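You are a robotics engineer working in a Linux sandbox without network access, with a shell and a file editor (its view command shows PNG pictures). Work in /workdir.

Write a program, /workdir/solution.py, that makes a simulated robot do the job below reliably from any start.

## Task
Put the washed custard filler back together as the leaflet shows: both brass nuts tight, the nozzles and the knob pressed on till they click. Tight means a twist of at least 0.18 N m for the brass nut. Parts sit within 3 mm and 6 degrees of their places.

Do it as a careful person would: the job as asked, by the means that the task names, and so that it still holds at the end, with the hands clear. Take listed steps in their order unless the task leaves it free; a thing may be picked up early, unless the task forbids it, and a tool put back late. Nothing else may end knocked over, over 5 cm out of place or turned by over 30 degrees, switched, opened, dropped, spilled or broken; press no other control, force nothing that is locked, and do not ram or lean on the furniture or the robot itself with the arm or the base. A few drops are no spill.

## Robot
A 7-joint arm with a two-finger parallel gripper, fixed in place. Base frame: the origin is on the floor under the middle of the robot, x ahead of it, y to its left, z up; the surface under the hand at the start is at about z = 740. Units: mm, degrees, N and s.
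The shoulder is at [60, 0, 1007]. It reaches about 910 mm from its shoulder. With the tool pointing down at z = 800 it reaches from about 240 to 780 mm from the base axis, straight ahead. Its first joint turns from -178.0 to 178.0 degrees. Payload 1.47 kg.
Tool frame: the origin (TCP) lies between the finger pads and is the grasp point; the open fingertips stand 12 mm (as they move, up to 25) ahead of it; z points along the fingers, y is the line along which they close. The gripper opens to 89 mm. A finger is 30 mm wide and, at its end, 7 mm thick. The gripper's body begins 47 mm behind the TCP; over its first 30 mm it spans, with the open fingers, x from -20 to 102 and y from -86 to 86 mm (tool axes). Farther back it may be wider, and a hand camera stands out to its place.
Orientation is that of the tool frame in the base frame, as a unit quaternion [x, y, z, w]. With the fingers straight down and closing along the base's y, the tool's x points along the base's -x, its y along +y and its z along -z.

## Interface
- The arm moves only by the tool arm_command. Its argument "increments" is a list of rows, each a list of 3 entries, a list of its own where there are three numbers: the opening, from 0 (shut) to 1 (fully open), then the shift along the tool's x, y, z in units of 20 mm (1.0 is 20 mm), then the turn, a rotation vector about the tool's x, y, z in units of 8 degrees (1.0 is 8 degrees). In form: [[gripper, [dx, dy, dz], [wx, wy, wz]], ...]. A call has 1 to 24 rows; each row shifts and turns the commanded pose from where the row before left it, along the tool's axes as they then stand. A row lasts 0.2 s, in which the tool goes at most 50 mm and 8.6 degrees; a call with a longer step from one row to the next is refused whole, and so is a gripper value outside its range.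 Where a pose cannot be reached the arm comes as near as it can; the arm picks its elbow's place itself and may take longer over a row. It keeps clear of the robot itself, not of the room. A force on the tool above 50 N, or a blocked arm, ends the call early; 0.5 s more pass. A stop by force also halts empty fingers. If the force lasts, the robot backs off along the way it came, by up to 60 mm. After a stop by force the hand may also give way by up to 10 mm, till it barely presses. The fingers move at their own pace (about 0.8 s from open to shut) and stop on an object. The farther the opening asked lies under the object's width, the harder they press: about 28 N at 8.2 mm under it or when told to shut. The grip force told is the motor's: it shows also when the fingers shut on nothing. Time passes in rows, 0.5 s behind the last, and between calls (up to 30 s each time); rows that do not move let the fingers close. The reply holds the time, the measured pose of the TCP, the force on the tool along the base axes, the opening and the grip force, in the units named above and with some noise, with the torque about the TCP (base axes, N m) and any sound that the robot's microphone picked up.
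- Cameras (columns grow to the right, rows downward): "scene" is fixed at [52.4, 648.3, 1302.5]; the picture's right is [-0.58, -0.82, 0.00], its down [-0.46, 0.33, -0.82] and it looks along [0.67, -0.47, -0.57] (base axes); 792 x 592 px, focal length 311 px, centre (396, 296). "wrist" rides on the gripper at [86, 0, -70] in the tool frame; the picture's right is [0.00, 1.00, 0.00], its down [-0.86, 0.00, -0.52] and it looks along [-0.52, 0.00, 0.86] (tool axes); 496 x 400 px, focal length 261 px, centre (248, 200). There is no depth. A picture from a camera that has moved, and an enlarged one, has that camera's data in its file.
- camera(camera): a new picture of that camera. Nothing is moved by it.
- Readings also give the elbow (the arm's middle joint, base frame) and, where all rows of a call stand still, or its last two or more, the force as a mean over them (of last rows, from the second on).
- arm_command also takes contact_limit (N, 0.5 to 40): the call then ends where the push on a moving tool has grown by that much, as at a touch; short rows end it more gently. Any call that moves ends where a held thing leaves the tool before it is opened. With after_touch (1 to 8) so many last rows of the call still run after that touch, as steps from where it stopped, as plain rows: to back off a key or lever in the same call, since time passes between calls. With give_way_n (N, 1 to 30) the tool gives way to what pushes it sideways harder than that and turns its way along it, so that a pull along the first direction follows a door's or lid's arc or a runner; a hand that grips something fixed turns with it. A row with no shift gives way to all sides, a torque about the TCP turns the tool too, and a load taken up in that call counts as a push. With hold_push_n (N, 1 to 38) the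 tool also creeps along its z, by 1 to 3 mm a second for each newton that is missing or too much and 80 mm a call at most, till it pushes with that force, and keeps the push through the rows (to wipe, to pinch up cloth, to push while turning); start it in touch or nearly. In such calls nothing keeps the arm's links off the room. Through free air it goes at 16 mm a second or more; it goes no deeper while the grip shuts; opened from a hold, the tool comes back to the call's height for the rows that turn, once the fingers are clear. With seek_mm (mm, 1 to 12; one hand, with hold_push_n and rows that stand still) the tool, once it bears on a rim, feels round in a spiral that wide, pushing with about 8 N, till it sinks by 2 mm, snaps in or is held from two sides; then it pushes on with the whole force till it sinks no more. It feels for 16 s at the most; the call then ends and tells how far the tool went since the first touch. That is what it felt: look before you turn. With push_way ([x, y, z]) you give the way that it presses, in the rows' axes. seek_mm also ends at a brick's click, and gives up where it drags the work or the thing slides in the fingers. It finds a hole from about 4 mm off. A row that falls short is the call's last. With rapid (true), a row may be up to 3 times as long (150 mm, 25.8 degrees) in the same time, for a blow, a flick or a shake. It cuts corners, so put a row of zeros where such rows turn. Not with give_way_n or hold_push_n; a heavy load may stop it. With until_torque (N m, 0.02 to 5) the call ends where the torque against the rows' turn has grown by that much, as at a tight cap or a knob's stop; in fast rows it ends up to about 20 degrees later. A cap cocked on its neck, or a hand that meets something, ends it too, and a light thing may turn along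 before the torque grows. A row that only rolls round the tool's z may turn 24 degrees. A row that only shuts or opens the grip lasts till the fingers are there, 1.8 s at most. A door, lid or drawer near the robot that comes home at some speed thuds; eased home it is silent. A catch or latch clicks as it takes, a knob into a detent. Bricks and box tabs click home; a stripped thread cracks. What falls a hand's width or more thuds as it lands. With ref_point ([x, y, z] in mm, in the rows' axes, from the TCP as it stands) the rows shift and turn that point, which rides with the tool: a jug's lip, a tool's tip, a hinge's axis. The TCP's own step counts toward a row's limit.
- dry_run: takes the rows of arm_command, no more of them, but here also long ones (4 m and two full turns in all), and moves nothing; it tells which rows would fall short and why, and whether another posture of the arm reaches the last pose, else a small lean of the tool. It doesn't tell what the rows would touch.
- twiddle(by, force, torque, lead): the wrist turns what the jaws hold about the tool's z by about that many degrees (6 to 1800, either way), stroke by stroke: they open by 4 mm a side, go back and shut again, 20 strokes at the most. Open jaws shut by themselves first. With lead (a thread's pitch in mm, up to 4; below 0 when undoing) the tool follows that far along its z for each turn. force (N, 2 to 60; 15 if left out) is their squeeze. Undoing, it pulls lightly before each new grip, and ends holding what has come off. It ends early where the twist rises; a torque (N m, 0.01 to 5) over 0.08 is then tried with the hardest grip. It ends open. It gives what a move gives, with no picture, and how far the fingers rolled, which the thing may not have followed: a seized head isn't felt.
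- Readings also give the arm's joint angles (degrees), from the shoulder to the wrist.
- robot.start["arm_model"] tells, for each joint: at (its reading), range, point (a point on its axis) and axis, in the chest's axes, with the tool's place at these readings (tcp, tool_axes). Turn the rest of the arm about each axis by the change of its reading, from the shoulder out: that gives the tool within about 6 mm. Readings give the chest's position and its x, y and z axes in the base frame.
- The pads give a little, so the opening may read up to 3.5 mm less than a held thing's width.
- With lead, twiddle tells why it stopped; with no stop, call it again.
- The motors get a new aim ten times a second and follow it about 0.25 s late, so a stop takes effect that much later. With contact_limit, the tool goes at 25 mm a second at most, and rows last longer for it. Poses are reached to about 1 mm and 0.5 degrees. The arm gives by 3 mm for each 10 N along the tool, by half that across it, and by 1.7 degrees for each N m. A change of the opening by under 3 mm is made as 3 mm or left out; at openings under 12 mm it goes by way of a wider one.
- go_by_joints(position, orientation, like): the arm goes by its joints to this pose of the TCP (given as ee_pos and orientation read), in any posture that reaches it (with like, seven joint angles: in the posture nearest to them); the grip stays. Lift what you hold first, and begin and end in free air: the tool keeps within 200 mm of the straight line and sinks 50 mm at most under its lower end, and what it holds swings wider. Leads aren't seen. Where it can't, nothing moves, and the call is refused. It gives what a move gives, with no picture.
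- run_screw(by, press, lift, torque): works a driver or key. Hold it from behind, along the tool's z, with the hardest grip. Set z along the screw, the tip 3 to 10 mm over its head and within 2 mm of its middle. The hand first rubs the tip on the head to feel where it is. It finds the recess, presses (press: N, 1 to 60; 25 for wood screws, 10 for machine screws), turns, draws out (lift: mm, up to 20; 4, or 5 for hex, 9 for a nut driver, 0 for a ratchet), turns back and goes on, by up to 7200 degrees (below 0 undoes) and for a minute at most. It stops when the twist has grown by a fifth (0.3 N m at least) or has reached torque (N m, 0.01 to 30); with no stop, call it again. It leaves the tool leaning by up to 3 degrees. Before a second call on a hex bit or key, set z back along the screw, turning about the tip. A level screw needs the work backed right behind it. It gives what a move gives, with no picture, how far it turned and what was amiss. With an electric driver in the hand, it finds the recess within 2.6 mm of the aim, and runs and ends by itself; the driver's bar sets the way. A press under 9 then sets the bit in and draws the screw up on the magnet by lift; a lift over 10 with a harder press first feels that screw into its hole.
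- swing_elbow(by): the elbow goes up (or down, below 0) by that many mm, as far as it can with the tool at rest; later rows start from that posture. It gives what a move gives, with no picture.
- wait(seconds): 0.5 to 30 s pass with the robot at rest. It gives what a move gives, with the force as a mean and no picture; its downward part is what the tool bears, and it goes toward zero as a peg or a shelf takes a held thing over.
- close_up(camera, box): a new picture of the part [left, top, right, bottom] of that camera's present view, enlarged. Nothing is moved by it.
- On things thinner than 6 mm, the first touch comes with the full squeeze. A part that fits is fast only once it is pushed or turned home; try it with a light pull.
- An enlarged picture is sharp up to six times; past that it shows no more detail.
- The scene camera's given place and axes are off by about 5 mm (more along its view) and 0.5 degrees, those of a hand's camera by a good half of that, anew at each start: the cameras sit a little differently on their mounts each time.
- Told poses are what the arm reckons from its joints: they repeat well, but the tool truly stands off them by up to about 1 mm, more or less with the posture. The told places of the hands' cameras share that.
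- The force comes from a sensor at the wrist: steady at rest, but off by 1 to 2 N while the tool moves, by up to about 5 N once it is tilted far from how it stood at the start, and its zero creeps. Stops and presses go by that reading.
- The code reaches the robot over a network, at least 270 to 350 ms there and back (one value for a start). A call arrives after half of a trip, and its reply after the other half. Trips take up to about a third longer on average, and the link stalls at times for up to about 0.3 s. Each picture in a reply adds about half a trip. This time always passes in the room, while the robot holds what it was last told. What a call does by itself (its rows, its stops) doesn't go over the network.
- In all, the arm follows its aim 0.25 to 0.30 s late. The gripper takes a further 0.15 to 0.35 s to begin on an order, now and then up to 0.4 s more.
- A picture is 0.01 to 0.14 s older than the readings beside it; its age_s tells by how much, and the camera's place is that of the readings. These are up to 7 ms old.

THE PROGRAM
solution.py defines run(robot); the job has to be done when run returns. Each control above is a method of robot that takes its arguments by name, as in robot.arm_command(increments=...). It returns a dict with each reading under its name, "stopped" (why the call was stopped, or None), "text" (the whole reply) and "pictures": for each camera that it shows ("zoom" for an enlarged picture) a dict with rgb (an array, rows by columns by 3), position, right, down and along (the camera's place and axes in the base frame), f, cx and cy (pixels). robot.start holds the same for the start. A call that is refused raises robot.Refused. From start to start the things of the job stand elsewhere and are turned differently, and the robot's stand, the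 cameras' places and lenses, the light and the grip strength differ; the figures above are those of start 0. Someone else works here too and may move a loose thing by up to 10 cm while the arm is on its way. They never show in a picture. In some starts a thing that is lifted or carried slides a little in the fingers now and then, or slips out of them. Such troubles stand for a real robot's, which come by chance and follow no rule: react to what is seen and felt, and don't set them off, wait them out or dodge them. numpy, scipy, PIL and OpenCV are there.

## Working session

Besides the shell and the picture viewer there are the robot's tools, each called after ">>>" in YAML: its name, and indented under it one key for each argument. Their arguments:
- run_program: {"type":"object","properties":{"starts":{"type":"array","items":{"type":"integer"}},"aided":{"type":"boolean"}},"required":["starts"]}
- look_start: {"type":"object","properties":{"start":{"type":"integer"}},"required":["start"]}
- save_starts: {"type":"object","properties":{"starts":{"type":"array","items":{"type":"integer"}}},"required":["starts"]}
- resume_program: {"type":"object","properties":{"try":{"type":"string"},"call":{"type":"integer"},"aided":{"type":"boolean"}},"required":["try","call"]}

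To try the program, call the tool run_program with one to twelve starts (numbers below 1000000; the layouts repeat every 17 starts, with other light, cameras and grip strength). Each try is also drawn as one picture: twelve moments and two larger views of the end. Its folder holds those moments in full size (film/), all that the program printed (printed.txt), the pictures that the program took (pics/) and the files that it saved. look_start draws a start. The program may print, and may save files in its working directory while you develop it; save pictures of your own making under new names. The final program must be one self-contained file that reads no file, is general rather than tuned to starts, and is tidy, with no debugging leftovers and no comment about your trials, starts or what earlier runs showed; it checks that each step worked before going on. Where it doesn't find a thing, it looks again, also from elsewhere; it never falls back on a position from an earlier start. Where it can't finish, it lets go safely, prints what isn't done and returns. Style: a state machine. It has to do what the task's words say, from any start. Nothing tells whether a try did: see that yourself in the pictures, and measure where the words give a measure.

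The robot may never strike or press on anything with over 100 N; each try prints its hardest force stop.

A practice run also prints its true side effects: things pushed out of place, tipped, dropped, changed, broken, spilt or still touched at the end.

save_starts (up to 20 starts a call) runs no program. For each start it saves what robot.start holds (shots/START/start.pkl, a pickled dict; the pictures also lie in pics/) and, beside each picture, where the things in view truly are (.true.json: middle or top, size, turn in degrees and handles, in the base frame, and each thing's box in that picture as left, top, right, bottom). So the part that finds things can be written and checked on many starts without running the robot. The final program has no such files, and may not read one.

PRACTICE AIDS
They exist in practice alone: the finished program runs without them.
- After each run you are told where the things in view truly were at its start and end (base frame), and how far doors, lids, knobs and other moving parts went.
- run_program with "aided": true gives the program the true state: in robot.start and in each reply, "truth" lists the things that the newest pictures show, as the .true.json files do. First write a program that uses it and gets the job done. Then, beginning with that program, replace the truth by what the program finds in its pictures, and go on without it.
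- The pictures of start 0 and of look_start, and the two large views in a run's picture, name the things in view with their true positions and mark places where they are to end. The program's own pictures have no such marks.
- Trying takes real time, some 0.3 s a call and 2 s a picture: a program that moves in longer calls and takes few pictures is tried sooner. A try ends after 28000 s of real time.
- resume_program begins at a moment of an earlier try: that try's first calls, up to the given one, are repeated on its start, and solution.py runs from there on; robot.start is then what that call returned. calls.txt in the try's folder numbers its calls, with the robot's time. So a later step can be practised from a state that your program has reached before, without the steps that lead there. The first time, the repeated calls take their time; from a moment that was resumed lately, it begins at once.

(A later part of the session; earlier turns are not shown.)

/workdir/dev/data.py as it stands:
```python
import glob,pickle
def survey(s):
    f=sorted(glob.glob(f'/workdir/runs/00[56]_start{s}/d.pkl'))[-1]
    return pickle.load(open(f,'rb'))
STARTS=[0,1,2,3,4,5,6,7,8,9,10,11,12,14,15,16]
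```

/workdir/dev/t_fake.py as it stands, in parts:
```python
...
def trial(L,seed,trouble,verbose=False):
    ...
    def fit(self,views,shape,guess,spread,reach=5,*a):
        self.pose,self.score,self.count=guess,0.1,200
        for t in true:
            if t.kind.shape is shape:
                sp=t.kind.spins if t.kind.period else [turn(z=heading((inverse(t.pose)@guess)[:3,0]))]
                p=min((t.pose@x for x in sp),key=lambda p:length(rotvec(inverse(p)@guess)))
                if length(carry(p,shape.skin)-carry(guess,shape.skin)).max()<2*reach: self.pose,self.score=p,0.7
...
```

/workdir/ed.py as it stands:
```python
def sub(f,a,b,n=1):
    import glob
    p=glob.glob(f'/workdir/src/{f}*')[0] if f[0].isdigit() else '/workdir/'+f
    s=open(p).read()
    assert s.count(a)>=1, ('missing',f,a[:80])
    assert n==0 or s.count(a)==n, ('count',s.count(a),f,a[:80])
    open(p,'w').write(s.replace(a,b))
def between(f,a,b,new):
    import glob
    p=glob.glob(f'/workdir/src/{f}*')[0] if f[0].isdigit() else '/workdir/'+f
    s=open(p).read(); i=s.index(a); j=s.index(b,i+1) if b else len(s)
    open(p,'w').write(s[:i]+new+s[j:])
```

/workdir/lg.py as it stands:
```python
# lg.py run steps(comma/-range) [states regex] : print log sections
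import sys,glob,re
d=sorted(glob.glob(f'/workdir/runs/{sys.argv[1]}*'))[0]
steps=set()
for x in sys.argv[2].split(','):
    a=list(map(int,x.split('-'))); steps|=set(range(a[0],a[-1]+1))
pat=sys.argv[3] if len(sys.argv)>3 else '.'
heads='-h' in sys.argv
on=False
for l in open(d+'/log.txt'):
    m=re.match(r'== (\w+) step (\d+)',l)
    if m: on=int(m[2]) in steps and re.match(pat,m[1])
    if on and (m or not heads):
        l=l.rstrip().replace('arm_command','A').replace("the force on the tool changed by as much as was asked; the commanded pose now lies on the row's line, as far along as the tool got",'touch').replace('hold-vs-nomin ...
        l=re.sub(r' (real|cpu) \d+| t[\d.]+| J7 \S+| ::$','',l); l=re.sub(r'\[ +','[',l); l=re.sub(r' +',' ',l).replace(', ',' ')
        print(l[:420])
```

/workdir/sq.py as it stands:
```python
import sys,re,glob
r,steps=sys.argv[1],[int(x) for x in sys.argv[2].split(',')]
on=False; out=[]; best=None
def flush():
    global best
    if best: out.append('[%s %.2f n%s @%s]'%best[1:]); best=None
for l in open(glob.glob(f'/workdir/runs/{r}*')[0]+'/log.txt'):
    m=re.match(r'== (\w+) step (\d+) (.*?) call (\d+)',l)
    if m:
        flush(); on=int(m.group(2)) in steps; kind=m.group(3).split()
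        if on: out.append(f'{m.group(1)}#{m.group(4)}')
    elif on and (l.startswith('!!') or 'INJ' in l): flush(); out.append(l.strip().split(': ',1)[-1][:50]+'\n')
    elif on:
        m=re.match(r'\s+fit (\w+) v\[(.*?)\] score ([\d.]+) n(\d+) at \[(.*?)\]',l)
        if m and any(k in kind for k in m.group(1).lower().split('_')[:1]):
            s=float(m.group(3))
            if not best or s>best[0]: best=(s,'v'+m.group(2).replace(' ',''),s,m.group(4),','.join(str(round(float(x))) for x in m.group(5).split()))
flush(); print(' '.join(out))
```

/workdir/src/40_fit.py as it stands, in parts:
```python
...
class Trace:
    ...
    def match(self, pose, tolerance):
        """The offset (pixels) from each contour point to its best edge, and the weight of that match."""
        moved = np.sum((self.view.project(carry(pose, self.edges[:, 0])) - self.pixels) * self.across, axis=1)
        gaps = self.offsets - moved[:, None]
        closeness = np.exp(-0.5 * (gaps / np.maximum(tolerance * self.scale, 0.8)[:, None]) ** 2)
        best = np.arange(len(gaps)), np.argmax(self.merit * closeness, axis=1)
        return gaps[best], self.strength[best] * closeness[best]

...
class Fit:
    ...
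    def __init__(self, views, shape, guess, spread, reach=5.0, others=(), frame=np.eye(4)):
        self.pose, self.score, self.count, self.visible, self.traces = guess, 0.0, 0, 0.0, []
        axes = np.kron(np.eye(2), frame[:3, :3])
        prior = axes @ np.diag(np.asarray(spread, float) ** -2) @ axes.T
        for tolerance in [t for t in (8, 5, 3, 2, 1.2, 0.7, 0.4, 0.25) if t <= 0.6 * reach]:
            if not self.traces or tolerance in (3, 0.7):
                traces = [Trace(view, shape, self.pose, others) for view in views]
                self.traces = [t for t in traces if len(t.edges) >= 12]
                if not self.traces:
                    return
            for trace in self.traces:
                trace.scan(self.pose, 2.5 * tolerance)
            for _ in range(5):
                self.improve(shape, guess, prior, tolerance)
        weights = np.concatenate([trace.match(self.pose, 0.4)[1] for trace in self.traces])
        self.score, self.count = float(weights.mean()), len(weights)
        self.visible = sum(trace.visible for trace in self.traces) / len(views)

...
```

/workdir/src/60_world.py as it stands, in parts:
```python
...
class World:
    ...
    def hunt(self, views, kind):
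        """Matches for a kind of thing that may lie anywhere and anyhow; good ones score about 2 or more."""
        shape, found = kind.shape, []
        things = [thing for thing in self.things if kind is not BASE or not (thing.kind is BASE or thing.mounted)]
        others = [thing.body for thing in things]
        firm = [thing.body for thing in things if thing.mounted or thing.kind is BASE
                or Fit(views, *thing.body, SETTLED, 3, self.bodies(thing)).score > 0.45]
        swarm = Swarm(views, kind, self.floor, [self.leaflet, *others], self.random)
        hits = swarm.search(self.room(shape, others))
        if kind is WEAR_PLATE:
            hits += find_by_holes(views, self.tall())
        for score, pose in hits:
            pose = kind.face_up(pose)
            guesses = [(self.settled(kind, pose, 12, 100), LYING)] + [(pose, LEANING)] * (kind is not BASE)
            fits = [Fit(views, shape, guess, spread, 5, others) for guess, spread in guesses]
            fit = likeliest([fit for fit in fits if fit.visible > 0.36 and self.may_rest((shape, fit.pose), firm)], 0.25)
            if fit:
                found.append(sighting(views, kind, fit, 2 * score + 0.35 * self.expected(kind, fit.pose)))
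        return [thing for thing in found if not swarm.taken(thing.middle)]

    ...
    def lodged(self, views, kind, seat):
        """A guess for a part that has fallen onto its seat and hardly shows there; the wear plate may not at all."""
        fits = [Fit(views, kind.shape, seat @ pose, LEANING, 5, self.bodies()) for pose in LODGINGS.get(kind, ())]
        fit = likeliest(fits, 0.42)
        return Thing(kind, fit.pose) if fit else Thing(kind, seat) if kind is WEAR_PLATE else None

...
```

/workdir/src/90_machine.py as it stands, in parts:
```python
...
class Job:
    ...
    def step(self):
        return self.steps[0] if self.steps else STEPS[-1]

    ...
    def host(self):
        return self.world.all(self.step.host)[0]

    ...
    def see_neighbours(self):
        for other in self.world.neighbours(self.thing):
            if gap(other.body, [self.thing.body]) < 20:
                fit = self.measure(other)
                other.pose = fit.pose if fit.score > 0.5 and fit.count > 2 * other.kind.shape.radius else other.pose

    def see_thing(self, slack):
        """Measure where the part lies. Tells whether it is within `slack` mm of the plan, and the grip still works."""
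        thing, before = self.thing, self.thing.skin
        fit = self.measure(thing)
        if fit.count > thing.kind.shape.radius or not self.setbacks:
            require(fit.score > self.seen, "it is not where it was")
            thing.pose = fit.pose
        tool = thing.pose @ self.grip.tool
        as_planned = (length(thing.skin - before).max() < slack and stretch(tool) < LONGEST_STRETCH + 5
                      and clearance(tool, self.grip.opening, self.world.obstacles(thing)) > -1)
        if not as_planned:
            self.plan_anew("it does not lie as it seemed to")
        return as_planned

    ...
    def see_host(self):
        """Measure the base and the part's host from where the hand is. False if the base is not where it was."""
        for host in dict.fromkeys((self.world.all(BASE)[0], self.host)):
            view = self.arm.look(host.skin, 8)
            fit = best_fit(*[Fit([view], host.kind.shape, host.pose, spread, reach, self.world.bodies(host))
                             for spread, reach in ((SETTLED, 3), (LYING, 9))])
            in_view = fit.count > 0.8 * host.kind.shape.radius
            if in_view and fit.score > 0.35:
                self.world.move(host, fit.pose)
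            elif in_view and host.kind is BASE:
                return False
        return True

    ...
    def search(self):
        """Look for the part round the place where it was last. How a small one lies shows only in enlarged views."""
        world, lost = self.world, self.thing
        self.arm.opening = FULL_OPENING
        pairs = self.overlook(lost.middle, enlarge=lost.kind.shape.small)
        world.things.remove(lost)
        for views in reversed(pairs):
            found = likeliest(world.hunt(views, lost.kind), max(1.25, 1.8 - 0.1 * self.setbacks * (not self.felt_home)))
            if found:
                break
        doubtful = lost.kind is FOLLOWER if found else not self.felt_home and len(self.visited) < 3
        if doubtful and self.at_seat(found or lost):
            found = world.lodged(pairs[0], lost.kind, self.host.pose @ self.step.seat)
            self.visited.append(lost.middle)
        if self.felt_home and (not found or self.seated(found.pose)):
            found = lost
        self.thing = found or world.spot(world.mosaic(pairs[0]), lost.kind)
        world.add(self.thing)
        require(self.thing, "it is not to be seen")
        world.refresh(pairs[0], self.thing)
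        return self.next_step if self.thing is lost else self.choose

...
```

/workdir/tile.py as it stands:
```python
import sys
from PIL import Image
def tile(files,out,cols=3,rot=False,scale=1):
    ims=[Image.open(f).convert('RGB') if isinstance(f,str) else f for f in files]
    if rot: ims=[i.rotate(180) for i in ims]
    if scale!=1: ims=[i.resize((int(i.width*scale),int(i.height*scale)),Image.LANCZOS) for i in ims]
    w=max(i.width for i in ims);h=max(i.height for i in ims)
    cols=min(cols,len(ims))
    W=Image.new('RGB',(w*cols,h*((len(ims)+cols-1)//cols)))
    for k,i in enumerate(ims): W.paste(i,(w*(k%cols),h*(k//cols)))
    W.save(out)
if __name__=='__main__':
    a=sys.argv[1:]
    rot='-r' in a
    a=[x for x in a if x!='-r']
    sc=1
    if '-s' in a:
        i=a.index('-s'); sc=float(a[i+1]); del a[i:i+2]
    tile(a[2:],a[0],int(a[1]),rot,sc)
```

```bash
cd /workdir && export OMP_NUM_THREADS=1 && cat > /tmp/e.py <<'E'
from ed import *
sub('90','fit.count > 2 * other.kind.shape.radius','fit.visible > 0.3')
sub('90','fit.count > thing.kind.shape.radius','fit.visible > 0.12')
sub('90','''            in_view = fit.count > 0.8 * host.kind.shape.radius
''','''            in_view = fit.visible > 0.1
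''')
sub('90','found = world.lodged(pairs[0], lost.kind, self.host.pose @ self.step.seat)','found = world.lodged(pairs[0], lost.kind, self.host.pose @ self.step.seat) or found')
sub('40','self.pose, self.score, self.count, self.visible, self.traces = guess, 0.0, 0, 0.0, []','self.pose, self.score, self.visible, self.traces = guess, 0.0, 0.0, []')
sub('40','''        weights = np.concatenate([trace.match(self.pose, 0.4)[1] for trace in self.traces])
        self.score, self.count = float(weights.mean()), len(weights)
''','''        self.score = float(np.concatenate([trace.match(self.pose, 0.4)[1] for trace in self.traces]).mean())
''')
sub('dev/t_fake.py','self.pose,self.score,self.count=guess,0.1,200','self.pose,self.score,self.visible=guess,0.1,0.8')
E
PYTHONPATH=. python3 /tmp/e.py; grep -n "\.count\b" src/*.py dev/hook.py dev/env.py sq.py lg.py dev/t_search*.py; cat dev/env.py; cat dev/hook.py
```

```text
src/30_parts.py:115:        self.grips, self.makeshifts, self.count, self.two_sided = list(holds), list(makeshifts), count, two_sided
src/60_world.py:106:        return [kind for kind in kinds for _ in range(kind.count - len(self.all(kind)))]
import glob,pickle,json,sys,time
sys.path.insert(0,'/workdir')
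for f in sorted(glob.glob('/workdir/src/*.py')): exec(compile(open(f).read(),f,'exec'))
DEV={}
exec(compile(open('/workdir/dev/hook.py').read(),'hook','exec'))
from PIL import Image
from tile import tile
np.set_printoptions(precision=2,suppress=True,linewidth=200)
exec(open('/workdir/dev/data.py').read())
def mkview(d,corr=np.eye(4)): return View(d,corr,fingers(d['pose'],d['w']) if 'pose' in d else ())
def draw(view,shape,pose,sc=2,others=(),gamma=0.7,im=None):
    if im is None: im=cv2.resize((255*(view.rgb/255)**gamma).astype('u1'),None,fx=sc,fy=sc,interpolation=cv2.INTER_CUBIC)
    else: im=np.array(im)
    t=Trace(view,shape,pose,others)
    if len(t.edges):
        t.scan(pose,1); g,w=t.match(pose,0.4)
        for p,k in zip(t.pixels,w): cv2.circle(im,tuple(np.round(((p+.5)*sc-.5)*16).astype(int).tolist()),14,(0,255,0) if k>0.4 else (255,0,255),-1,cv2.LINE_AA,4)
    return Image.fromarray(im)
def rundir(r): return sorted(glob.glob(f'/workdir/runs/{r}*'))[0]
def job_at(r,c): return load_job(sorted(glob.glob(f'{rundir(r)}/s/{c}*.pkl'))[0])
def world_of(s):
    d=_U(open(f'/workdir/dev/w/{s}.pkl','rb')).load(); W=World.__new__(World)
    W.table,W.leaflet,W.floor=d['table'],(LEAFLET_BOARD,d['leaflet']),TABLE
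    W.random=np.random.default_rng(0); W.things=[Thing(*t) for t in d['things']]; W.supports=[(SUPPORT,t.pose) for t in W.things if t.kind in PLATES]
    return W
def birdseye(views,W,h=752,cell=1.25,half=(560,300)):
    x,y=np.meshgrid(np.arange(-half[0],half[0],cell),np.arange(half[1],-half[1],-cell)); P=carry(W.table,np.stack([x,y,0*x],-1)); P[...,2]=h
    tot=0;ws=1e-9
    for v in views:
        px=v.project(P); w=(sample(v.open_area(),px)>0.99)*((v.eye[2]-h)/length(P-v.eye))**60+0.
        tot=tot+w[...,None]*sample(v.rgb,px); ws=ws+w
    ws=ws-1e-9+1e-300
    im=(255*(tot/ws[...,None]/255)**0.7).astype('u1').copy()
    for t in W.things:
        p=carry(inverse(W.table)@t.pose,t.kind.shape.skin); c=np.stack([(p[:,0]+half[0])/cell,(half[1]-p[:,1])/cell],1)
        cv2.polylines(im,[cv2.convexHull(c.astype(np.int32))],True,(0,255,0),1)
    r=carry(inverse(W.table),SHOULDER); cv2.putText(im,f'robot {r[0]:.0f} {r[1]:.0f}',(5,15),0,0.5,(255,255,0))
    return Image.fromarray(im)


# ================================================================ DEV HOOKS (not part of the final program)
import pickle as _pk, os as _os, time as _time, sys as _sys, re as _re, traceback as _tb, io as _io
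from PIL import Image as _Im
np.set_printoptions(precision=2, suppress=True, linewidth=200)
cv2.setNumThreads(1)
_LOG = open('log.txt', 'w', buffering=1) if DEV.get('live') else None
_S = dict(calls=0, pic=0, state='', clock=0, job=None)
import builtins as _bi
def log(*a):
    _bi.print(*a, file=_LOG)
def pstr(P):
    return f"{P[:3,3]} {rotvec(P)}"
class _Spy:
    def __init__(s, r): s._r = r; s.start = r.start; s.Refused = r.Refused
    def __getattr__(s, name):
        f = getattr(s._r, name)
        def g(**kw):
            r = f(**kw); _S['calls'] += 1
            opts = {k: (np.round(v, 2).tolist()) for k, v in kw.items() if k not in ('increments', 'camera', 'box')}
            if 'clock' in r:
                _S['clock'] = r['clock']
                known = ('clock', 'ee_pos', 'orientation', 'contact_force', 'mean force', 'torque', 'gripper_width', 'grasp_force', 'joint angles', 'elbow', 'chest', 'joints allow')
                extra = ' | '.join(l for l in r['text'].splitlines() if l.strip() and not l.startswith(known))
                log(f"   #{_S['calls']} t{r['clock']} {name}[{len(kw.get('increments', []))}] {opts or ''} p{r['ee_pos']} F{r.get('mean force', r['contact_force'])} T{r['torque']} w{r['gripper_width']} g{r['grasp_force']} J7 {','.join(str(round(x)) for x in r['joint angles'] + r['elbow'])} :: {extra}")
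            elif name == 'dry_run':
                if 'fall short' in r['text'] or _S['calls'] < 5: log('   dry', r['text'])
            elif 'truth' in r: _S['truth'] = r['truth']
            return r
        return g
_look = Arm.look
def _look2(self, *a, **k):
    v = _look(self, *a, **k); v.n = _S['calls']
    _os.makedirs('v', exist_ok=True)
    _pk.dump(dict(rgb=v.rgb.astype('u1'), position=v.told[:3, 3], right=v.told[:3, 0], down=v.told[:3, 1], along=v.told[:3, 2], f=v.focal, cx=v.centre[0] + .5, cy=v.centre[1] + .5, pose=self.pose, w=self.width, corr=self.correction), open(f'v/{v.n}.pkl', 'wb'))
    return v
_KINDS = {k: v for k, v in list(globals().items()) if isinstance(v, Kind)}
_fit = Fit.__init__
_FITS = []
def _fit2(self, views, shape, guess, *a, **k):
    _fit(self, views, shape, guess, *a, **k)
    if _S['state'] in ('sweep', 'take_stock') or shape is TABLE_TOP.shape: return
    name = ([n for n, v in _KINDS.items() if v.shape is shape] + ['?'])[0]
    n = [getattr(v, 'n', -1) for v in views]
    log(f"      fit {name} v{n} score {self.score:.2f} n{sum(len(t.edges) for t in self.traces)} at {carry(self.pose, shape.middle)} moved {carry(self.pose, shape.middle) - carry(guess, shape.middle)} {rotvec(self.pose @ inverse(guess))}")
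    for t in self.traces:
        _FITS.append(dict(n=getattr(t.view, 'n', -1), name=name, state=_S['state'], pose=self.pose, guess=guess, score=self.score, px=t.view.project(carry(self.pose, t.edges[:, 0])).astype('f4'), w=t.match(self.pose, 0.4)[1].astype('f2')))
_GLOBAL = {}
for _k, _v in list(globals().items()):
    if isinstance(_v, Shape): _GLOBAL[_k] = _v
    if isinstance(_v, Kind): _GLOBAL[_k] = _v; _GLOBAL[_k + '.shape'] = _v.shape
for _i, _v in enumerate(STEPS): _GLOBAL[f'step{_i}'] = _v
_IDS = {id(v): k for k, v in _GLOBAL.items()}
class _P(_pk.Pickler):
    def persistent_id(s, o):
        if isinstance(o, _Spy): return 'robot'
        if isinstance(o, View) and hasattr(o, 'n'): return ('view', getattr(o, 'dir', _os.getcwd()), o.n, o.pose.tolist())
        return _IDS.get(id(o))
def load_view(d, n):
    p = _pk.load(open(f'{d}/v/{n}.pkl', 'rb')); v = View(p, p['corr'], fingers(p['pose'], p['w'])); v.n, v.dir, v.tool = n, d, p['pose']
    return v
class _U(_pk.Unpickler):
    robot = None
    def persistent_load(s, k):
        if k == 'robot': return s.robot
        if isinstance(k, tuple):
            v = load_view(k[1], k[2]); v.pose = np.array(k[3]); return v
        return _GLOBAL[k]
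    def find_class(s, m, n):
        return globals()[n] if n in ('Job', 'Arm', 'World', 'Thing', 'Grip', 'View', 'Step') else super().find_class(m, n)
def _save(job, name):
    import types
    m = types.ModuleType('solmod'); _sys.modules['solmod'] = m
    for c in (Job, Arm, World, Thing, Grip, View, Step): c.__module__ = 'solmod'; setattr(m, c.__name__, c)
    _os.makedirs('s', exist_ok=True)
    _P(open(f"s/{_S['calls']}_{name}.pkl", 'wb')).dump(job)
    _pk.dump(_FITS, open('fits.pkl', 'wb'))
def load_job(path, robot=None):
    u = _U(open(path, 'rb')); u.robot = robot
    return u.load()
def run(robot):
    Arm.look = _look2; Fit.__init__ = _fit2
    global print
    _print = globals().get('print', _bi.print)
    def print(*a): _print(*a); log('!!', *a)
    robot = _Spy(robot); t0 = _time.time()
    if DEV.get('resume'):
        job = load_job(DEV['resume'], robot); base = _os.path.basename(DEV['resume'])[:-4].split('_', 1)
        _S['calls'] = int(base[0]); state = getattr(job, base[1])
        if 'ee_pos' in robot.start: job.arm.read(robot.start)
    else:
        job = Job(robot); state = job.sweep
    if DEV.get('noscrew'):
        def screw(self):
            self.let_go(); self.withdraw(); return self.next_step
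        Job.screw = screw
    if DEV.get('code'):
        env = dict(globals(), job=job, arm=job.arm, robot=robot, state=state); exec(DEV['code'], env); state = env['state']
    try:
        while state:
            _S['state'] = name = state.__name__
            _save(job, name)
            done = len(STEPS) - len(job.steps)
            if name == 'choose' and done >= DEV.get('until', 99): break
            extra = ''
            if job.hold is not None and job.steps:
                try: extra = f"hold-vs-nominal {pstr(job.hold @ job.grip.tool)} to-seat {pstr(inverse(job.host.pose @ job.seat) @ job.arm.pose @ job.hold)}"
                except Exception: pass
            log(f"== {name} step {done} {job.steps[0].kind.name if job.steps else ''} call {_S['calls']} t{_S['clock']} real {_time.time() - t0:.0f} cpu {_time.process_time():.0f} {extra}")
            state = job.advance(state) if hasattr(job, 'advance') else state()
            if name == 'take_stock':
                for t in job.world.things: log('   ', t.kind.name, round(t.score, 2), t.middle, round(heading(t.pose[:3, 0])), round(angle_between(t.pose[:3, 2], UP)))
                log('    correction', pstr(job.arm.correction))
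    except Exception:
        log(_tb.format_exc()); print(_tb.format_exc()[-600:])
    _save(job, 'end')
    print('left', len(job.steps), 't', _S['clock'], 'real', round(_time.time() - t0), 'cpu', round(_time.process_time()))
```

```bash
cd /workdir && export OMP_NUM_THREADS=1 && sed -i 's/    W.random=np.random.default_rng(0); W.things/    W.losses={}; W.random=np.random.default_rng(0); W.things/' dev/env.py && time python3 dev/t_fake.py "list(range(17))" "[0]" 0 | cut -c1-400
```

```text
L0 seed 0 left 0 calls 173 pics 96 cpu 25 :: p tray/rub_in:bump -2
L1 seed 0 left 0 calls 176 pics 95 cpu 31 :: e knob/approach:roll 183; p tray/rub_in:bump -1
L2 seed 0 left 0 calls 182 pics 95 cpu 27 :: e knob/approach:roll -179; p tray/rub_in:bump -1
L3 seed 0 left 0 calls 178 pics 96 cpu 31 :: e knob/approach:roll 181; p tray/rub_in:bump -1
L4 seed 0 left 0 calls 182 pics 96 cpu 28 :: p tray/rub_in:bump -2
L5 seed 0 left 0 calls 178 pics 96 cpu 32 :: p tray/rub_in:bump -2
L6 seed 0 left 0 calls 184 pics 95 cpu 49 :: p tray/rub_in:bump -1
L7 seed 0 left 0 calls 192 pics 95 cpu 37 :: p tray/rub_in:bump -2
L8 seed 0 left 0 calls 200 pics 99 cpu 40 :: p tray/rub_in:bump -2
L9 seed 0 left 0 calls 179 pics 97 cpu 31 :: p tray/rub_in:bump -1
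L10 seed 0 left 0 calls 188 pics 95 cpu 35 :: p tray/rub_in:bump -2
L11 seed 0 left 0 calls 176 pics 96 cpu 34 :: p tray/rub_in:bump -1
L12 seed 0 left 0 calls 175 pics 95 cpu 28 :: p tray/rub_in:bump -2
L13 seed 0 left 0 calls 183 pics 99 cpu 37 :: p tray/rub_in:bump -1
L14 seed 0 left 0 calls 173 pics 97 cpu 25 :: p tray/rub_in:bump -1
L15 seed 0 left 0 calls 177 pics 95 cpu 31 :: p tray/rub_in:bump -1
L16 seed 0 left 0 calls 185 pics 99 cpu 40 :: p tray/rub_in:bump -2
real	4m55.935s
user	9m21.298s
sys	0m0.326s
```

```bash
cd /workdir && cat src/10_geometry.py src/20_solids.py
```

```text
import contextlib
import copy
import functools

import cv2
import numpy as np
from scipy.spatial import cKDTree
from scipy.spatial.transform import Rotation

TABLE = 740.0
SHOULDER = np.array([60.0, 0.0, 1007.0])
FULL_OPENING = 88.9
SHORTEST_STRETCH, LONGEST_STRETCH = 170.0, 636.0
WIDEST_BEARING = 106.0
UP = np.array([0.0, 0.0, 1.0])


# ---------------------------------------------------------------- poses (4 x 4, mm and degrees)

def shift(x=0.0, y=0.0, z=0.0):
    pose = np.eye(4)
    pose[:3, 3] = x, y, z
    return pose


def turn(x=0.0, y=0.0, z=0.0):
    pose = np.eye(4)
    pose[:3, :3] = cv2.Rodrigues(np.radians([x, y, z]))[0]
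    return pose


def inverse(pose):
    out = np.eye(4)
    out[:3, :3] = pose[:3, :3].T
    out[:3, 3] = -pose[:3, 3] @ pose[:3, :3]
    return out


def carry(pose, points):
    return np.asarray(points, float) @ pose[:3, :3].T + pose[:3, 3]


def rotvec(pose):
    return Rotation.from_matrix(pose[:3, :3]).as_rotvec(degrees=True)


def length(v):
    return np.linalg.norm(v, axis=-1)


def unit(v):
    v = np.asarray(v, float)
    return v / (length(v)[..., None] + 1e-12)


def wrap(angle, period=360.0):
    return (angle + period / 2) % period - period / 2


def heading(v):
    return float(np.degrees(np.arctan2(v[1], v[0])))


def angle_between(a, b):
    return float(np.degrees(np.arccos(np.clip(unit(a) @ unit(b), -1, 1))))


def swing(a, b):
    """The shortest turn that takes direction a to direction b."""
    return turn(*unit(np.cross(a, b)) * angle_between(a, b))


def lattice(reach, step):
    """Level offsets within a circle."""
    axis = np.arange(-(reach // step), reach // step + 1) * step
    offsets = np.stack(np.meshgrid(axis, axis, [0.0]), axis=-1).reshape(-1, 3)
    return offsets[length(offsets) <= reach]


def about(point, rotation):
    return shift(*point) @ rotation @ shift(*-np.asarray(point, float))


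def blend(a, b, share):
    return shift(*share * (b - a)[:3, 3]) @ a @ turn(*share * rotvec(inverse(a) @ b))


def to_polar(pose):
    """A tool pose as bearing, radius, height, lean (two numbers) and roll, seen from the shoulder."""
    offset = pose[:3, 3] - SHOULDER
    local = turn(z=-heading(offset)) @ pose
    lean = swing(-UP, local[:3, 2])
    roll = heading((inverse(lean) @ local)[:3, 0])
    return np.array([heading(offset), length(offset[:2]), pose[2, 3], *rotvec(lean)[:2], roll])


def from_polar(polar):
    bearing, radius, height, lean_x, lean_y, roll = polar
    return (shift(*SHOULDER[:2]) @ turn(z=bearing) @ shift(radius, 0, height)
            @ turn(lean_x, lean_y) @ turn(z=roll) @ turn(x=180))


# ---------------------------------------------------------------- solid models

def arc(radius, x=0.0, y=0.0, start=0.0, end=360.0, steps=48):
    angles = np.radians(np.linspace(start, end, steps, endpoint=abs(end - start) < 360))
    return np.stack([x + radius * np.cos(angles), y + radius * np.sin(angles)], axis=1)


def rectangle(x0, x1, y0, y1, corner=0.0, steps=7):
    corners = np.array([(x1, y1), (x0, y1), (x0, y0), (x1, y0)], float)
    if not corner:
        return corners
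    centres = corners - corner * np.array([(1, 1), (-1, 1), (-1, -1), (1, -1)])
    return np.vstack([arc(corner, *c, 90 * i, 90 * i + 90, steps) for i, c in enumerate(centres)])


def side_normals(loop):
    sides = np.roll(loop, -1, axis=0) - loop
    return unit(np.stack([sides[:, 1], -sides[:, 0]], axis=1))


def walk(loop, spacing):
    """Evenly spaced points round a closed outline, with the outward normals."""
    sides = np.roll(loop, -1, axis=0) - loop
    ends = np.cumsum(length(sides))
    at = fractions(ends[-1], spacing, 12) * ends[-1]
    side = np.searchsorted(ends, at)
    return loop[side] + sides[side] + unit(sides[side]) * (at - ends[side])[:, None], side_normals(loop)[side]


def fractions(span, spacing, least=1):
    count = max(least, int(round(span / spacing)))
    return (np.arange(count) + 0.5) / count


def with_z(xy, z):
    xy = np.atleast_2d(xy)
    return np.column_stack([xy, np.broadcast_to(z, len(xy))])


def edge_rows(points, tangents, normals_a, normals_b):
    return np.stack(np.broadcast_arrays(points, tangents, normals_a, normals_b), axis=1)


class Section:
    """Signed distance to a flat figure whose outline runs anticlockwise and whose holes run clockwise."""
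    CELL, BORDER = 0.25, 20.0

    def __init__(self, loops):
        self.origin = loops[0].min(axis=0) - self.BORDER
        self.cells = np.ceil((np.ptp(loops[0], axis=0) + 2 * self.BORDER) / self.CELL).astype(int)
        inside = np.zeros(self.cells[::-1], np.uint8)
        cv2.fillPoly(inside, [np.round((p - self.origin) / self.CELL).astype(np.int32) for p in loops], 1)
        outward, inward = (cv2.distanceTransform(m, cv2.DIST_L2, 5) for m in (1 - inside, inside))
        self.field = (outward - inward + inside) * self.CELL

    def distance(self, xy):
        cell = (xy - self.origin) / self.CELL
        within = np.clip(cell, 0, self.cells - 1)
        index = (within + 0.5).astype(int)
        return self.field[index[..., 1], index[..., 0]] + length(cell - within) * self.CELL


class Prism:
    """A flat figure drawn out along z. An edge row holds a point, the tangent and both face normals."""

    def __init__(self, outline, z0, z1, holes=(), spacing=2.0):
        loops = [np.asarray(outline, float)] + [hole[::-1] for hole in holes]
        self.section = Section(loops)
        self.low, self.high = np.append(loops[0].min(axis=0), z0), np.append(loops[0].max(axis=0), z1)
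        rows = []
        for loop in loops:
            points, normals = walk(loop, spacing)
            normals = with_z(normals, 0)
            rows += [edge_rows(with_z(points, z), np.cross(UP, normals), normals, cap)
                     for z, cap in ((z0, -UP), (z1, UP))]
            faces = with_z(side_normals(loop), 0)
            rows += [edge_rows(with_z(loop, z0 + (z1 - z0) * f), UP, faces, np.roll(faces, 1, axis=0))
                     for f in fractions(z1 - z0, spacing)]
        self.edges = np.concatenate(rows)

    def distance(self, points):
        height = np.maximum(self.low[2] - points[..., 2], points[..., 2] - self.high[2])
        return np.maximum(self.section.distance(points[..., :2]), height)


class Turned:
    """A (radius, z) profile swept round a vertical axis, or round a rectangular core of half sizes `core`."""

    def __init__(self, profile, centre=(0, 0), core=(0, 0), spacing=2.0):
        profile = np.asarray(profile, float)
        self.centre, self.core = np.array(centre, float), np.array(core, float)
        self.section = Section([np.where(profile[:, :1] > 0, profile, profile - (15, 0))])
        self.low = np.append(self.centre - self.core - profile[:, 0].max(), profile[:, 1].min())
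        self.high = np.append(self.centre + self.core + profile[:, 0].max(), profile[:, 1].max())
        slopes = side_normals(profile)
        spokes, before, after = (arc(1, start=a, end=a + 360, steps=72) for a in (2.5, 0, 5))
        rows = []
        for i, (radius, z) in enumerate(profile):
            step = profile[(i + 1) % len(profile)] - profile[i]
            if radius > 0:
                (x0, y0), (x1, y1) = self.centre - self.core - radius, self.centre + self.core + radius
                points, out = walk(rectangle(x0, x1, y0, y1, radius, 25), spacing)
                faces = [with_z(out * s[0], s[1]) for s in (slopes[i - 1], slopes[i])]
                rows.append(edge_rows(with_z(points, z), np.cross(UP, with_z(out, 0)), *faces))
            if radius > 0 and abs(step[1]) > 0.9:
                for f in fractions(length(step), spacing):
                    r, h = profile[i] + f * step
                    points = with_z(self.centre + np.sign(spokes) * self.core + spokes * r, h)
                    faces = [with_z(out * slopes[i, 0], slopes[i, 1]) for out in (before, after)]
                    rows.append(edge_rows(points, unit(with_z(spokes * step[0], step[1])), *faces))
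        self.edges = np.concatenate(rows)

    def distance(self, points):
        radius = length(np.maximum(np.abs(points[..., :2] - self.centre) - self.core, 0))
        return self.section.distance(np.stack([radius, points[..., 2]], axis=-1))


class Moved:
    """A solid set at another pose."""

    def __init__(self, solid, pose):
        self.solid, self.back = solid, inverse(pose)
        self.edges = solid.edges @ pose[:3, :3].T
        self.edges[:, 0] += pose[:3, 3]
        corners = carry(pose, box_corners(solid))
        self.low, self.high = corners.min(axis=0), corners.max(axis=0)

    def distance(self, points):
        return self.solid.distance(carry(self.back, points))


def box_corners(body):
    return np.stack(np.meshgrid(*zip(body.low, body.high)), axis=-1).reshape(-1, 3)


class Shape:
    """A rigid body made of solids."""

    def __init__(self, *solids):
        self.solids = solids
        self.low = np.min([s.low for s in solids], axis=0)
        self.high = np.max([s.high for s in solids], axis=0)
        self.middle = (self.low + self.high) / 2
        edges = np.concatenate([s.edges for s in solids])
        self.edges = edges[self.distance(edges[:, 0]) > -0.4]
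        self.sharp = np.sum(self.edges[:, 2] * self.edges[:, 3], axis=1) < 0.85
        points = self.edges[:, 0]
        self.radius = length(points - self.middle).max()
        self.small = self.radius < 45
        self.skin = points[np.unique(np.round(points / 5), axis=0, return_index=True)[1]]

    def distance(self, points):
        return np.min([s.distance(points) for s in self.solids], axis=0)

    def hides(self, points, eye, margin=-0.2):
        """Which of the points this body hides from the eye (all in the body's frame)."""
        hidden = np.zeros(len(points), bool)
        reach = length(eye - points)
        rays = unit(eye - points) + 1e-9
        for solid in self.solids:
            a, b = (solid.low - margin - points) / rays, (solid.high + margin - points) / rays
            near = np.maximum(np.minimum(a, b).max(axis=1), 0.8)
            far = np.minimum(np.maximum(a, b).min(axis=1), reach)
            test = np.flatnonzero((near < far) & ~hidden)
            if len(test):
                span = (far - near)[test, None]
                along = near[test, None] + span * fractions(min(span.max(), 90), 1.5, 3)
                samples = points[test, None] + along[..., None] * rays[test, None]
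                hidden[test] = solid.distance(samples).min(axis=1) < margin
        return hidden

    def contours(self, eye):
        """The edge rows seen from the eye, and which of them are silhouettes."""
        facing = np.einsum("nk,nfk->nf", eye - self.edges[:, 0], self.edges[:, 2:]) > 0
        silhouette = facing[:, 0] != facing[:, 1]
        index = np.flatnonzero(silhouette | (self.sharp & facing[:, 0]))
        index = index[~self.hides(self.edges[index, 0], eye)]
        return self.edges[index], silhouette[index]
```

```bash
cd /workdir && cat src/30_parts.py
```

```text
# ---------------------------------------------------------------- the hand

def fingertip(opening):
    """How far the fingertips stand ahead of the TCP; the linkage swings them forward as it shuts."""
    return np.sqrt(55.0 ** 2 - (opening / 2 - 8.94) ** 2) - 29.74


def rod(radius, z0, z1, chamfer=0.0):
    top = [(radius, z1 - chamfer), (radius - chamfer, z1)] if chamfer else [(radius, z1)]
    return [(0, z0), (radius, z0), *top, (0, z1)]


def pebble(radius, z0, z1, fillet):
    return np.vstack([[(0, z0)], arc(fillet, radius - fillet, z0 + fillet, -90, 0, 5),
                      arc(fillet, radius - fillet, z1 - fillet, 0, 90, 5), [(0, z1)]])


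def block(x0, x1, y0, y1, z0, z1, spacing=8.0):
    return Prism(rectangle(x0, x1, y0, y1), z0, z1, spacing=spacing)


def side_view(outline, half_width):
    """A prism from an outline in the y-z plane."""
    return Moved(Prism(outline, -half_width, half_width, spacing=8), turn(z=90) @ turn(x=90))


FINGER = Shape(block(-15, 15, 0, 7, -22, 0, 4), block(-16, 16, 0, 13, -45, -12, 5),
               side_view([(0, -45), (5, -53), (24, -68), (33, -61), (18, -40)], 17))
KNUCKLE = Shape(side_view([(-6, -6), (44, 4), (51, 13), (41, 45), (30, 45)], 9))
PALM = Shape(block(-20, 20, -46, 46, -80, -47), block(-29, 29, -52, 52, -115, -80),
             block(-38, 38, -48, 48, -150, -115), block(-60, -30, -20, 20, -150, -92),
             block(72, 114, -17, 17, -100, -62), block(38, 72, -10, 10, -140, -95),
             Turned(rod(48, -220, -150), spacing=12), Turned(rod(55, -300, -220), spacing=12))
WRIST = Shape(Turned(pebble(62, -58, 58, 45), spacing=12))


def fingers(tool, opening):
    return [(FINGER, tool @ turn(z=side) @ shift(0, opening / 2, fingertip(opening))) for side in (0, 180)]


def knuckles(tool, opening):
    angle = 40.2 - np.degrees(np.arcsin((opening / 2 - 8.94) / 55))
    return [(KNUCKLE, tool @ turn(z=side) @ shift(0, 35, -91) @ turn(x=angle)) for side in (0, 180)]


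class Grip:
    """A way to hold a part: `tool` is the tool's pose in the part's frame, `hold` the part's in the tool's once shut.

    The pads pinch at the origin of `frame`, closing along its y, and reach `depth` mm past it along its z.
    The hand may `lean` in the pads' plane, or `cant` out of it if the part rolls round to meet them.
    Unless it `carries`, the grip only serves to shift a part on the table."""

    def __init__(self, frame, width, depth, lean=0.0, cant=0.0, cost=0.0, gape=14.0, carries=True):
        past = (depth - 15 * abs(np.sin(np.radians(lean)))) / np.cos(np.radians(lean))
        offset = turn(y=lean) @ shift(z=past - fingertip(width))
        self.tool, self.hold = frame @ turn(x=cant) @ offset, inverse(frame @ offset)
        self.frame, self.carries, self.lift, self.least_room = frame, carries, 40.0 if carries else 6.0, 0.8
        self.width, self.opening, self.cost = width, width + gape, cost + abs(lean) / 20 + abs(cant) / 4

    def pivoted(self, rotation):
        """A turn about the place of the pinch, in the part's frame."""
        return self.frame @ rotation @ inverse(self.frame)

    def shut(self, hold):
        """This grip with the part at a given pose in the fingers."""
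        grip = copy.copy(self)
        grip.tool, grip.hold, grip.least_room = inverse(hold), hold, -1.0
        return grip


def grips(height, width, depth, yaws, leans=(0,), radius=0.0, **options):
    """Grips from above, at `radius` from the part's axis, with the camera on either side."""
    return [Grip(turn(z=yaw) @ shift(0, radius, height) @ turn(z=side) @ turn(x=180), width, depth, lean, **options)
            for yaw in yaws for side in ((0, 180) if radius else (0,)) for lean in leans]


def side_grips(height, width, depth, spins, leans=(0,), rolls=(0, 180), **options):
    """Grips on a part that lies on its side; at a roll of 90 the pads close along its axis."""
    return [Grip(turn(z=spin) @ shift(z=height) @ turn(y=90) @ turn(z=roll), width, depth, lean, **options)
            for spin in spins for roll in rolls for lean in leans]


def end_grips(height):
    """Makeshift grips across the ends of a short part that has rolled against something."""
    return side_grips(height / 2, height, -1, ALL_ROUND, rolls=(90, 270), cost=5, gape=10, carries=False)


def edge_grips(radius, thickness, yaws, slides=(0,)):
    """Makeshift grips across the thickness of a flat part whose edge stands up."""
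    return [Grip(turn(z=yaw) @ shift(radius, slide, thickness / 2) @ turn(y=-90) @ turn(z=roll), thickness, 6, cant=cant,
                 cost=4 + abs(slide) / 20, gape=10 + abs(cant) / 2.5, carries=False)
            for yaw in yaws for slide in slides for roll in (90, 270) for cant in (0, 20, -20, 35, -35)]


def slant_grips(width, thickness):
    """Makeshift grips across the width of a plate that has one long edge on the table."""
    return [Grip(turn(z=yaw) @ shift(slide, 0, thickness / 2) @ turn(x=180 + slant), width * cos + thickness * abs(sin),
                 (width * abs(sin) + thickness * cos) / 2 - short, cost=3 + short + abs(slide) / 20, gape=10, carries=False)
            for slant in range(-40, 41, 2) for cos, sin in [turn(z=slant)[:2, 0]]
            for yaw in (0, 180) for slide in (0, -30, 30) for short in (1, thickness / 2)]


# ---------------------------------------------------------------- the things on the table

class Kind:
    """A sort of thing: its shape and colour, the poses in which it can lie, and how it may be held.

    It looks the same after every `period` degrees about its z (0: it is round).
    If it is `two_sided`, it also looks the same upside down, at least from afar."""

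    def __init__(self, name, shape, colour, period, holds=(), makeshifts=(), rests=(np.eye(4),), count=1,
                 two_sided=False, stand_off=25.0):
        self.name, self.shape, self.colour, self.period, self.stand_off = name, shape, colour, period, stand_off
        self.grips, self.makeshifts, self.count, self.two_sided = list(holds), list(makeshifts), count, two_sided
        self.rests = [grounded(shape, rest) for rest in rests]
        self.spins = [turn(z=angle) for angle in np.arange(0, 360, period or 15)]
        self.ups = np.array([(rest @ spin)[2, :3] for rest in rests for spin in self.spins])

    def yaws(self, pose, step):
        """The turns about the vertical that make the thing look different from how it lies."""
        return np.arange(0, (self.period or 1) if abs(pose[2, 2]) > 0.99 else 360, step)

    def overturned(self, pose):
        return pose @ about(self.shape.middle, turn(y=180))

    def face_up(self, pose):
        return self.overturned(pose) if self.two_sided and pose[2, 2] < -0.3 else pose

    def levelled(self, pose):
        """The way of lying on the table that is nearest to a pose, at the origin."""
        return grounded(self.shape, pose @ swing(self.ups[np.argmax(self.ups @ pose[2, :3])], pose[2, :3]))

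    def pinches(self):
        """Makeshift grips for a part that has tumbled: from all round each line of closing, also with the pads' corners."""
        lines = {grip.frame.tobytes(): grip for grip in self.grips}.values()
        slides = (0, -0.5 * self.shape.radius, 0.5 * self.shape.radius) if self.period >= 180 else (0,)
        return [Grip(line.frame @ shift(slide) @ turn(y=pitch) @ shift(aside), line.width, depth, gape=10, carries=False,
                     cost=6 - depth / 2 + abs(slide) / 20 + abs(aside) / 9)
                for line in lines for slide in slides for pitch in ALL_ROUND
                for aside, depth in ((0, 7), (0, 2.5), (9, 4.5), (-9, 4.5))] + self.makeshifts


def bottom(shape, pose):
    return float(carry(pose, shape.edges[:, 0])[:, 2].min())


def grounded(shape, pose):
    """The pose shifted so that the body stands on the origin."""
    return shift(*-carry(pose, shape.middle)[:2], -bottom(shape, pose)) @ pose


def pump_plate(thickness, *holes):
    return Prism(rectangle(-73, 73, -29, 29, 8), 0, thickness, [arc(4.6, 58), arc(4.6, -58), *holes])


def pump_chamber(radius):
    waist = np.degrees(np.arccos(17 / radius))
    return np.vstack([arc(radius, 17, 0, waist - 180, 180 - waist, 40)[:-1],
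                      arc(radius, -17, 0, waist, 360 - waist, 40)[:-1]])


def lobes():
    return arc(1, steps=120) * (16 + 4.5 * np.cos(4 * np.radians(np.arange(0, 360, 3))))[:, None]


ALL_ROUND = range(0, 360, 15)
FLATS = range(0, 360, 45)
LEANS = (0, 12, -12, 22, -22, 32, -32, 42, -42)

TABLE_TOP = Kind("table", Shape(Turned(rod(2, 0, 1), core=(498, 273), spacing=8)), "wood", 180)
LEAFLET = Kind("leaflet", Shape(block(-212, 212, -6, 6, 0, 8, 4)), "light", 180)
LEAFLET_BOARD = Shape(side_view([(-12, 0), (190, 0), (190, 280), (150, 280)], 215))
WALL = Shape(block(-600, 600, 275, 335, 0, 800, 200))
SUPPORT = Shape(block(-90, 90, -55, 55, -15, 5))
STAND = Kind("hopper stand", Shape(Turned([(0, 0), (40, 0), (40, 5), (22, 5), (22, 19), (18, 19), (18, 5), (0, 5)])),
             "grey", 0)
BASE = Kind("filler base", Shape(
    Turned(pebble(3, 5, 80, 3), (0, 30), (82, 62), 3), block(-72, 28, 50, 86, 78, 80.1, 1.5),
    Turned(rod(4, 80, 138, 1), (-58, 0)), Turned(rod(4, 80, 138, 1), (58, 0)), Turned(rod(3, 80, 91, 0.6), (55, 68)),
    Prism(arc(6.2, -17, 0, 45, 405, 4), 80, 106), Prism(arc(6.2, 17, 0, steps=4), 80, 106),
    Prism(rectangle(-61.6, 61.6, -104.6, -35), 11, 17, [rectangle(-56.2, 56.2, -101.1, -42.8)], 4),
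    block(-61, 61, -104, -35, 5, 11, 30), block(-40, 40, 0, 60, 0, 5, 30)), "light", 360)

KNOB = Kind("dose knob", Shape(Turned([(0, 11), (3.2, 11), (3.2, 0), *pebble(15, 0, 18, 1.2)[1:]], spacing=1)),
            "red", 0, grips(10, 30, 7, ALL_ROUND, LEANS[:5]), end_grips(18), two_sided=True)
TRAY = Kind("drip tray", Shape(Turned(np.vstack([[(0, 0)], arc(2.5, 4.5, 2.5, -90, 0, 5), arc(1, 6, 19, 0, 180, 9),
                                                 arc(2, 3, 4.4, 0, -90, 5), [(0, 2.4)]]), core=(48, 21))), "dark", 180,
            grips(14, 3, 6, (0, 180), LEANS[:3], radius=26.5, gape=17)
            + grips(10, 56, 3, (0, 180), cost=6, gape=10, carries=False),
            edge_grips(24, 20, (90, 270), (0, -30, 30)), two_sided=True)
WEAR_PLATE = Kind("wear plate", Shape(pump_plate(6, arc(7, 17), arc(7, -17))), "light", 180,
                  grips(3, 58, 3.5, (0, 180)) + grips(3, 58, 2, (0, 180), LEANS[:3], cost=1),
                  slant_grips(58, 6) + edge_grips(22, 6, (90, 270), (0, -40, 40)), two_sided=True)
ROTOR = Kind("lobe rotor", Shape(Prism(lobes(), 0, 22, [rectangle(-5, 5, -5, 5)], 1.2)), "light", 90,
             grips(14, 32, 8, (45, 135, 225, 315), LEANS[:5]), end_grips(22), count=2, two_sided=True)
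HOUSING = Kind("pump housing", Shape(pump_plate(24, pump_chamber(22.2)), *[
    Moved(Turned(rod(5, 0, 13, 1), spacing=1), shift(x, -29, 12) @ turn(x=90)) for x in (-30, 30)]), "blue", 360,
    grips(14, 58, 9, (0, 180), LEANS[:5]), edge_grips(20, 24, (90, 270), (0, -40, 40)), two_sided=True)
GASKET = Kind("pump gasket", Shape(pump_plate(4, pump_chamber(22.2))), "red", 180,
              grips(2, 58, 4, (0, 180)) + grips(2, 58, 1.2, (0, 180), LEANS[:3], cost=1),
              slant_grips(58, 4) + edge_grips(22, 4, (90, 270), (0, -40, 40)), two_sided=True)
COVER = Kind("pump cover", Shape(pump_plate(8, arc(12)),
                                 Turned([(17, 7), (22, 7), (22, 24), (18.5, 24), (17, 22.5)])), "dark", 180,
             grips(16, 44, 6.5, ALL_ROUND, LEANS[:5]) + grips(4, 58, 3, (0, 180), cost=6, carries=False),
             edge_grips(22, 8, (90, 270), (-42, 42)))
NUT = Kind("brass nut", Shape(Prism(arc(12.9, steps=12), 0, 14, [arc(4.7, steps=12)], 1)), "brass", 30,
           grips(8, 25, 5.5, range(15, 360, 30), LEANS[:5]), end_grips(14), count=2, two_sided=True)
NOZZLE = Kind("filling nozzle", Shape(Prism(arc(9.55, 0, 0, 22.5, 382.5, 8), 0, 17.7, [arc(5.4, steps=16)], 1.2),
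                                      Turned([(0, 17.7), (8.8, 17.7), (4, 28.5), (2.9, 72), (0, 72)], spacing=1.2)),
              "light", 45,
              side_grips(18, 17.6, 6.5, FLATS, (0, 5, -5, 15, -15))
              + [grip for cant, depth in ((12, 4.5), (-12, 4.5), (18, 2.6), (-18, 2.6))
                 for grip in side_grips(18, 17.6, depth, FLATS, (5, -5), cant=cant, gape=10)]
              + side_grips(48, 7.5, 5, FLATS, (5, -5), cost=5, gape=10, carries=False)
              + side_grips(36, 72, 1.2, FLATS, rolls=(90, 270), cost=6, gape=10, carries=False),
              rests=[turn(x=96)], count=2)
HOPPER = Kind("hopper", Shape(Turned([(13, 0), (16, 0), (16, 20), (52, 50), (52, 120), (49, 120), (49, 51.5),
                                      (13, 21.5)])), "steel", 0,
              grips(108, 6.5, 12, ALL_ROUND, LEANS, radius=48.7, gape=20)
              + side_grips(2, 32, 9, ALL_ROUND, cost=6, carries=False),
              rests=[np.eye(4), turn(x=90)], stand_off=46)
FOLLOWER = Kind("follower plate", Shape(Turned([(0, 0), (47.5, 0), (47.5, 5), (4.6, 5), (4.6, 43), (0, 43)]),
                                        Turned(pebble(11, 42, 58, 2))), "blue", 0,
                grips(50, 22, 12, ALL_ROUND, LEANS), edge_grips(41, 5, ALL_ROUND))
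LID = Kind("hopper lid", Shape(Turned([(0, 0), (47.5, 0), (47.5, 6), (54, 6), (54, 10), (7, 10), (7, 19), (0, 19)]),
                               Turned(pebble(13, 18, 34, 3))), "dark", 0,
           grips(26, 26, 11, ALL_ROUND, LEANS), edge_grips(44, 10, ALL_ROUND))
PLATES = (WEAR_PLATE, GASKET, COVER)
PARTS = (HOUSING, GASKET, FOLLOWER, WEAR_PLATE, LID, COVER, TRAY, KNOB, HOPPER, ROTOR, NUT, NOZZLE)


class Step:
    """A part's seat in the frame of the thing that takes it.

    The part meets that thing `lead_in` mm before it is home. It slides on until `firm` mm are left,
    for which it is pressed, screwed or, where the fingertips land first, let go."""

    def __init__(self, kind, host, seat, lead_in, firm=0):
        self.kind, self.host, self.seat, self.lead_in, self.firm = kind, host, seat, lead_in, firm


STEPS = (
    Step(KNOB, BASE, shift(55, 68, 80.5), 10, 1),
    Step(TRAY, BASE, shift(0, -72, 11), 6),
    Step(WEAR_PLATE, BASE, shift(z=80), 58, 1),
    Step(ROTOR, BASE, shift(-17, 0, 86), 20),
    Step(ROTOR, BASE, shift(17, 0, 86) @ turn(z=45), 20),
    Step(HOUSING, BASE, shift(z=86), 52),
    Step(GASKET, BASE, shift(z=110), 28, 2),
    Step(COVER, BASE, shift(z=114), 24),
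    Step(NUT, BASE, shift(-58, 0, 122), 16, 7),
    Step(NUT, BASE, shift(58, 0, 122), 16, 7),
    Step(NOZZLE, HOUSING, shift(-30, -29, 12) @ turn(x=90), 13, 5),
    Step(NOZZLE, HOUSING, shift(30, -29, 12) @ turn(x=90), 13, 5),
    Step(HOPPER, COVER, shift(z=8), 16),
    Step(FOLLOWER, HOPPER, shift(z=50.5), 70),
    Step(LID, HOPPER, shift(z=114), 6),
)

# How a part may lodge if it slips over its seat: a thin plate on edge at the studs, the follower aslant in the hopper.
LODGINGS = {kind: [shift(x, y) @ grounded(kind.shape, turn(x=roll))
                   for x in range(-48, 49, 8) for y in (-13, -8, 8, 13) for roll in (78, 90, 102)]
            for kind in (WEAR_PLATE, GASKET)}
LODGINGS[FOLLOWER] = [shift(z=length(tilt) / 3) @ turn(*tilt) for tilt in lattice(40, 8)]
```

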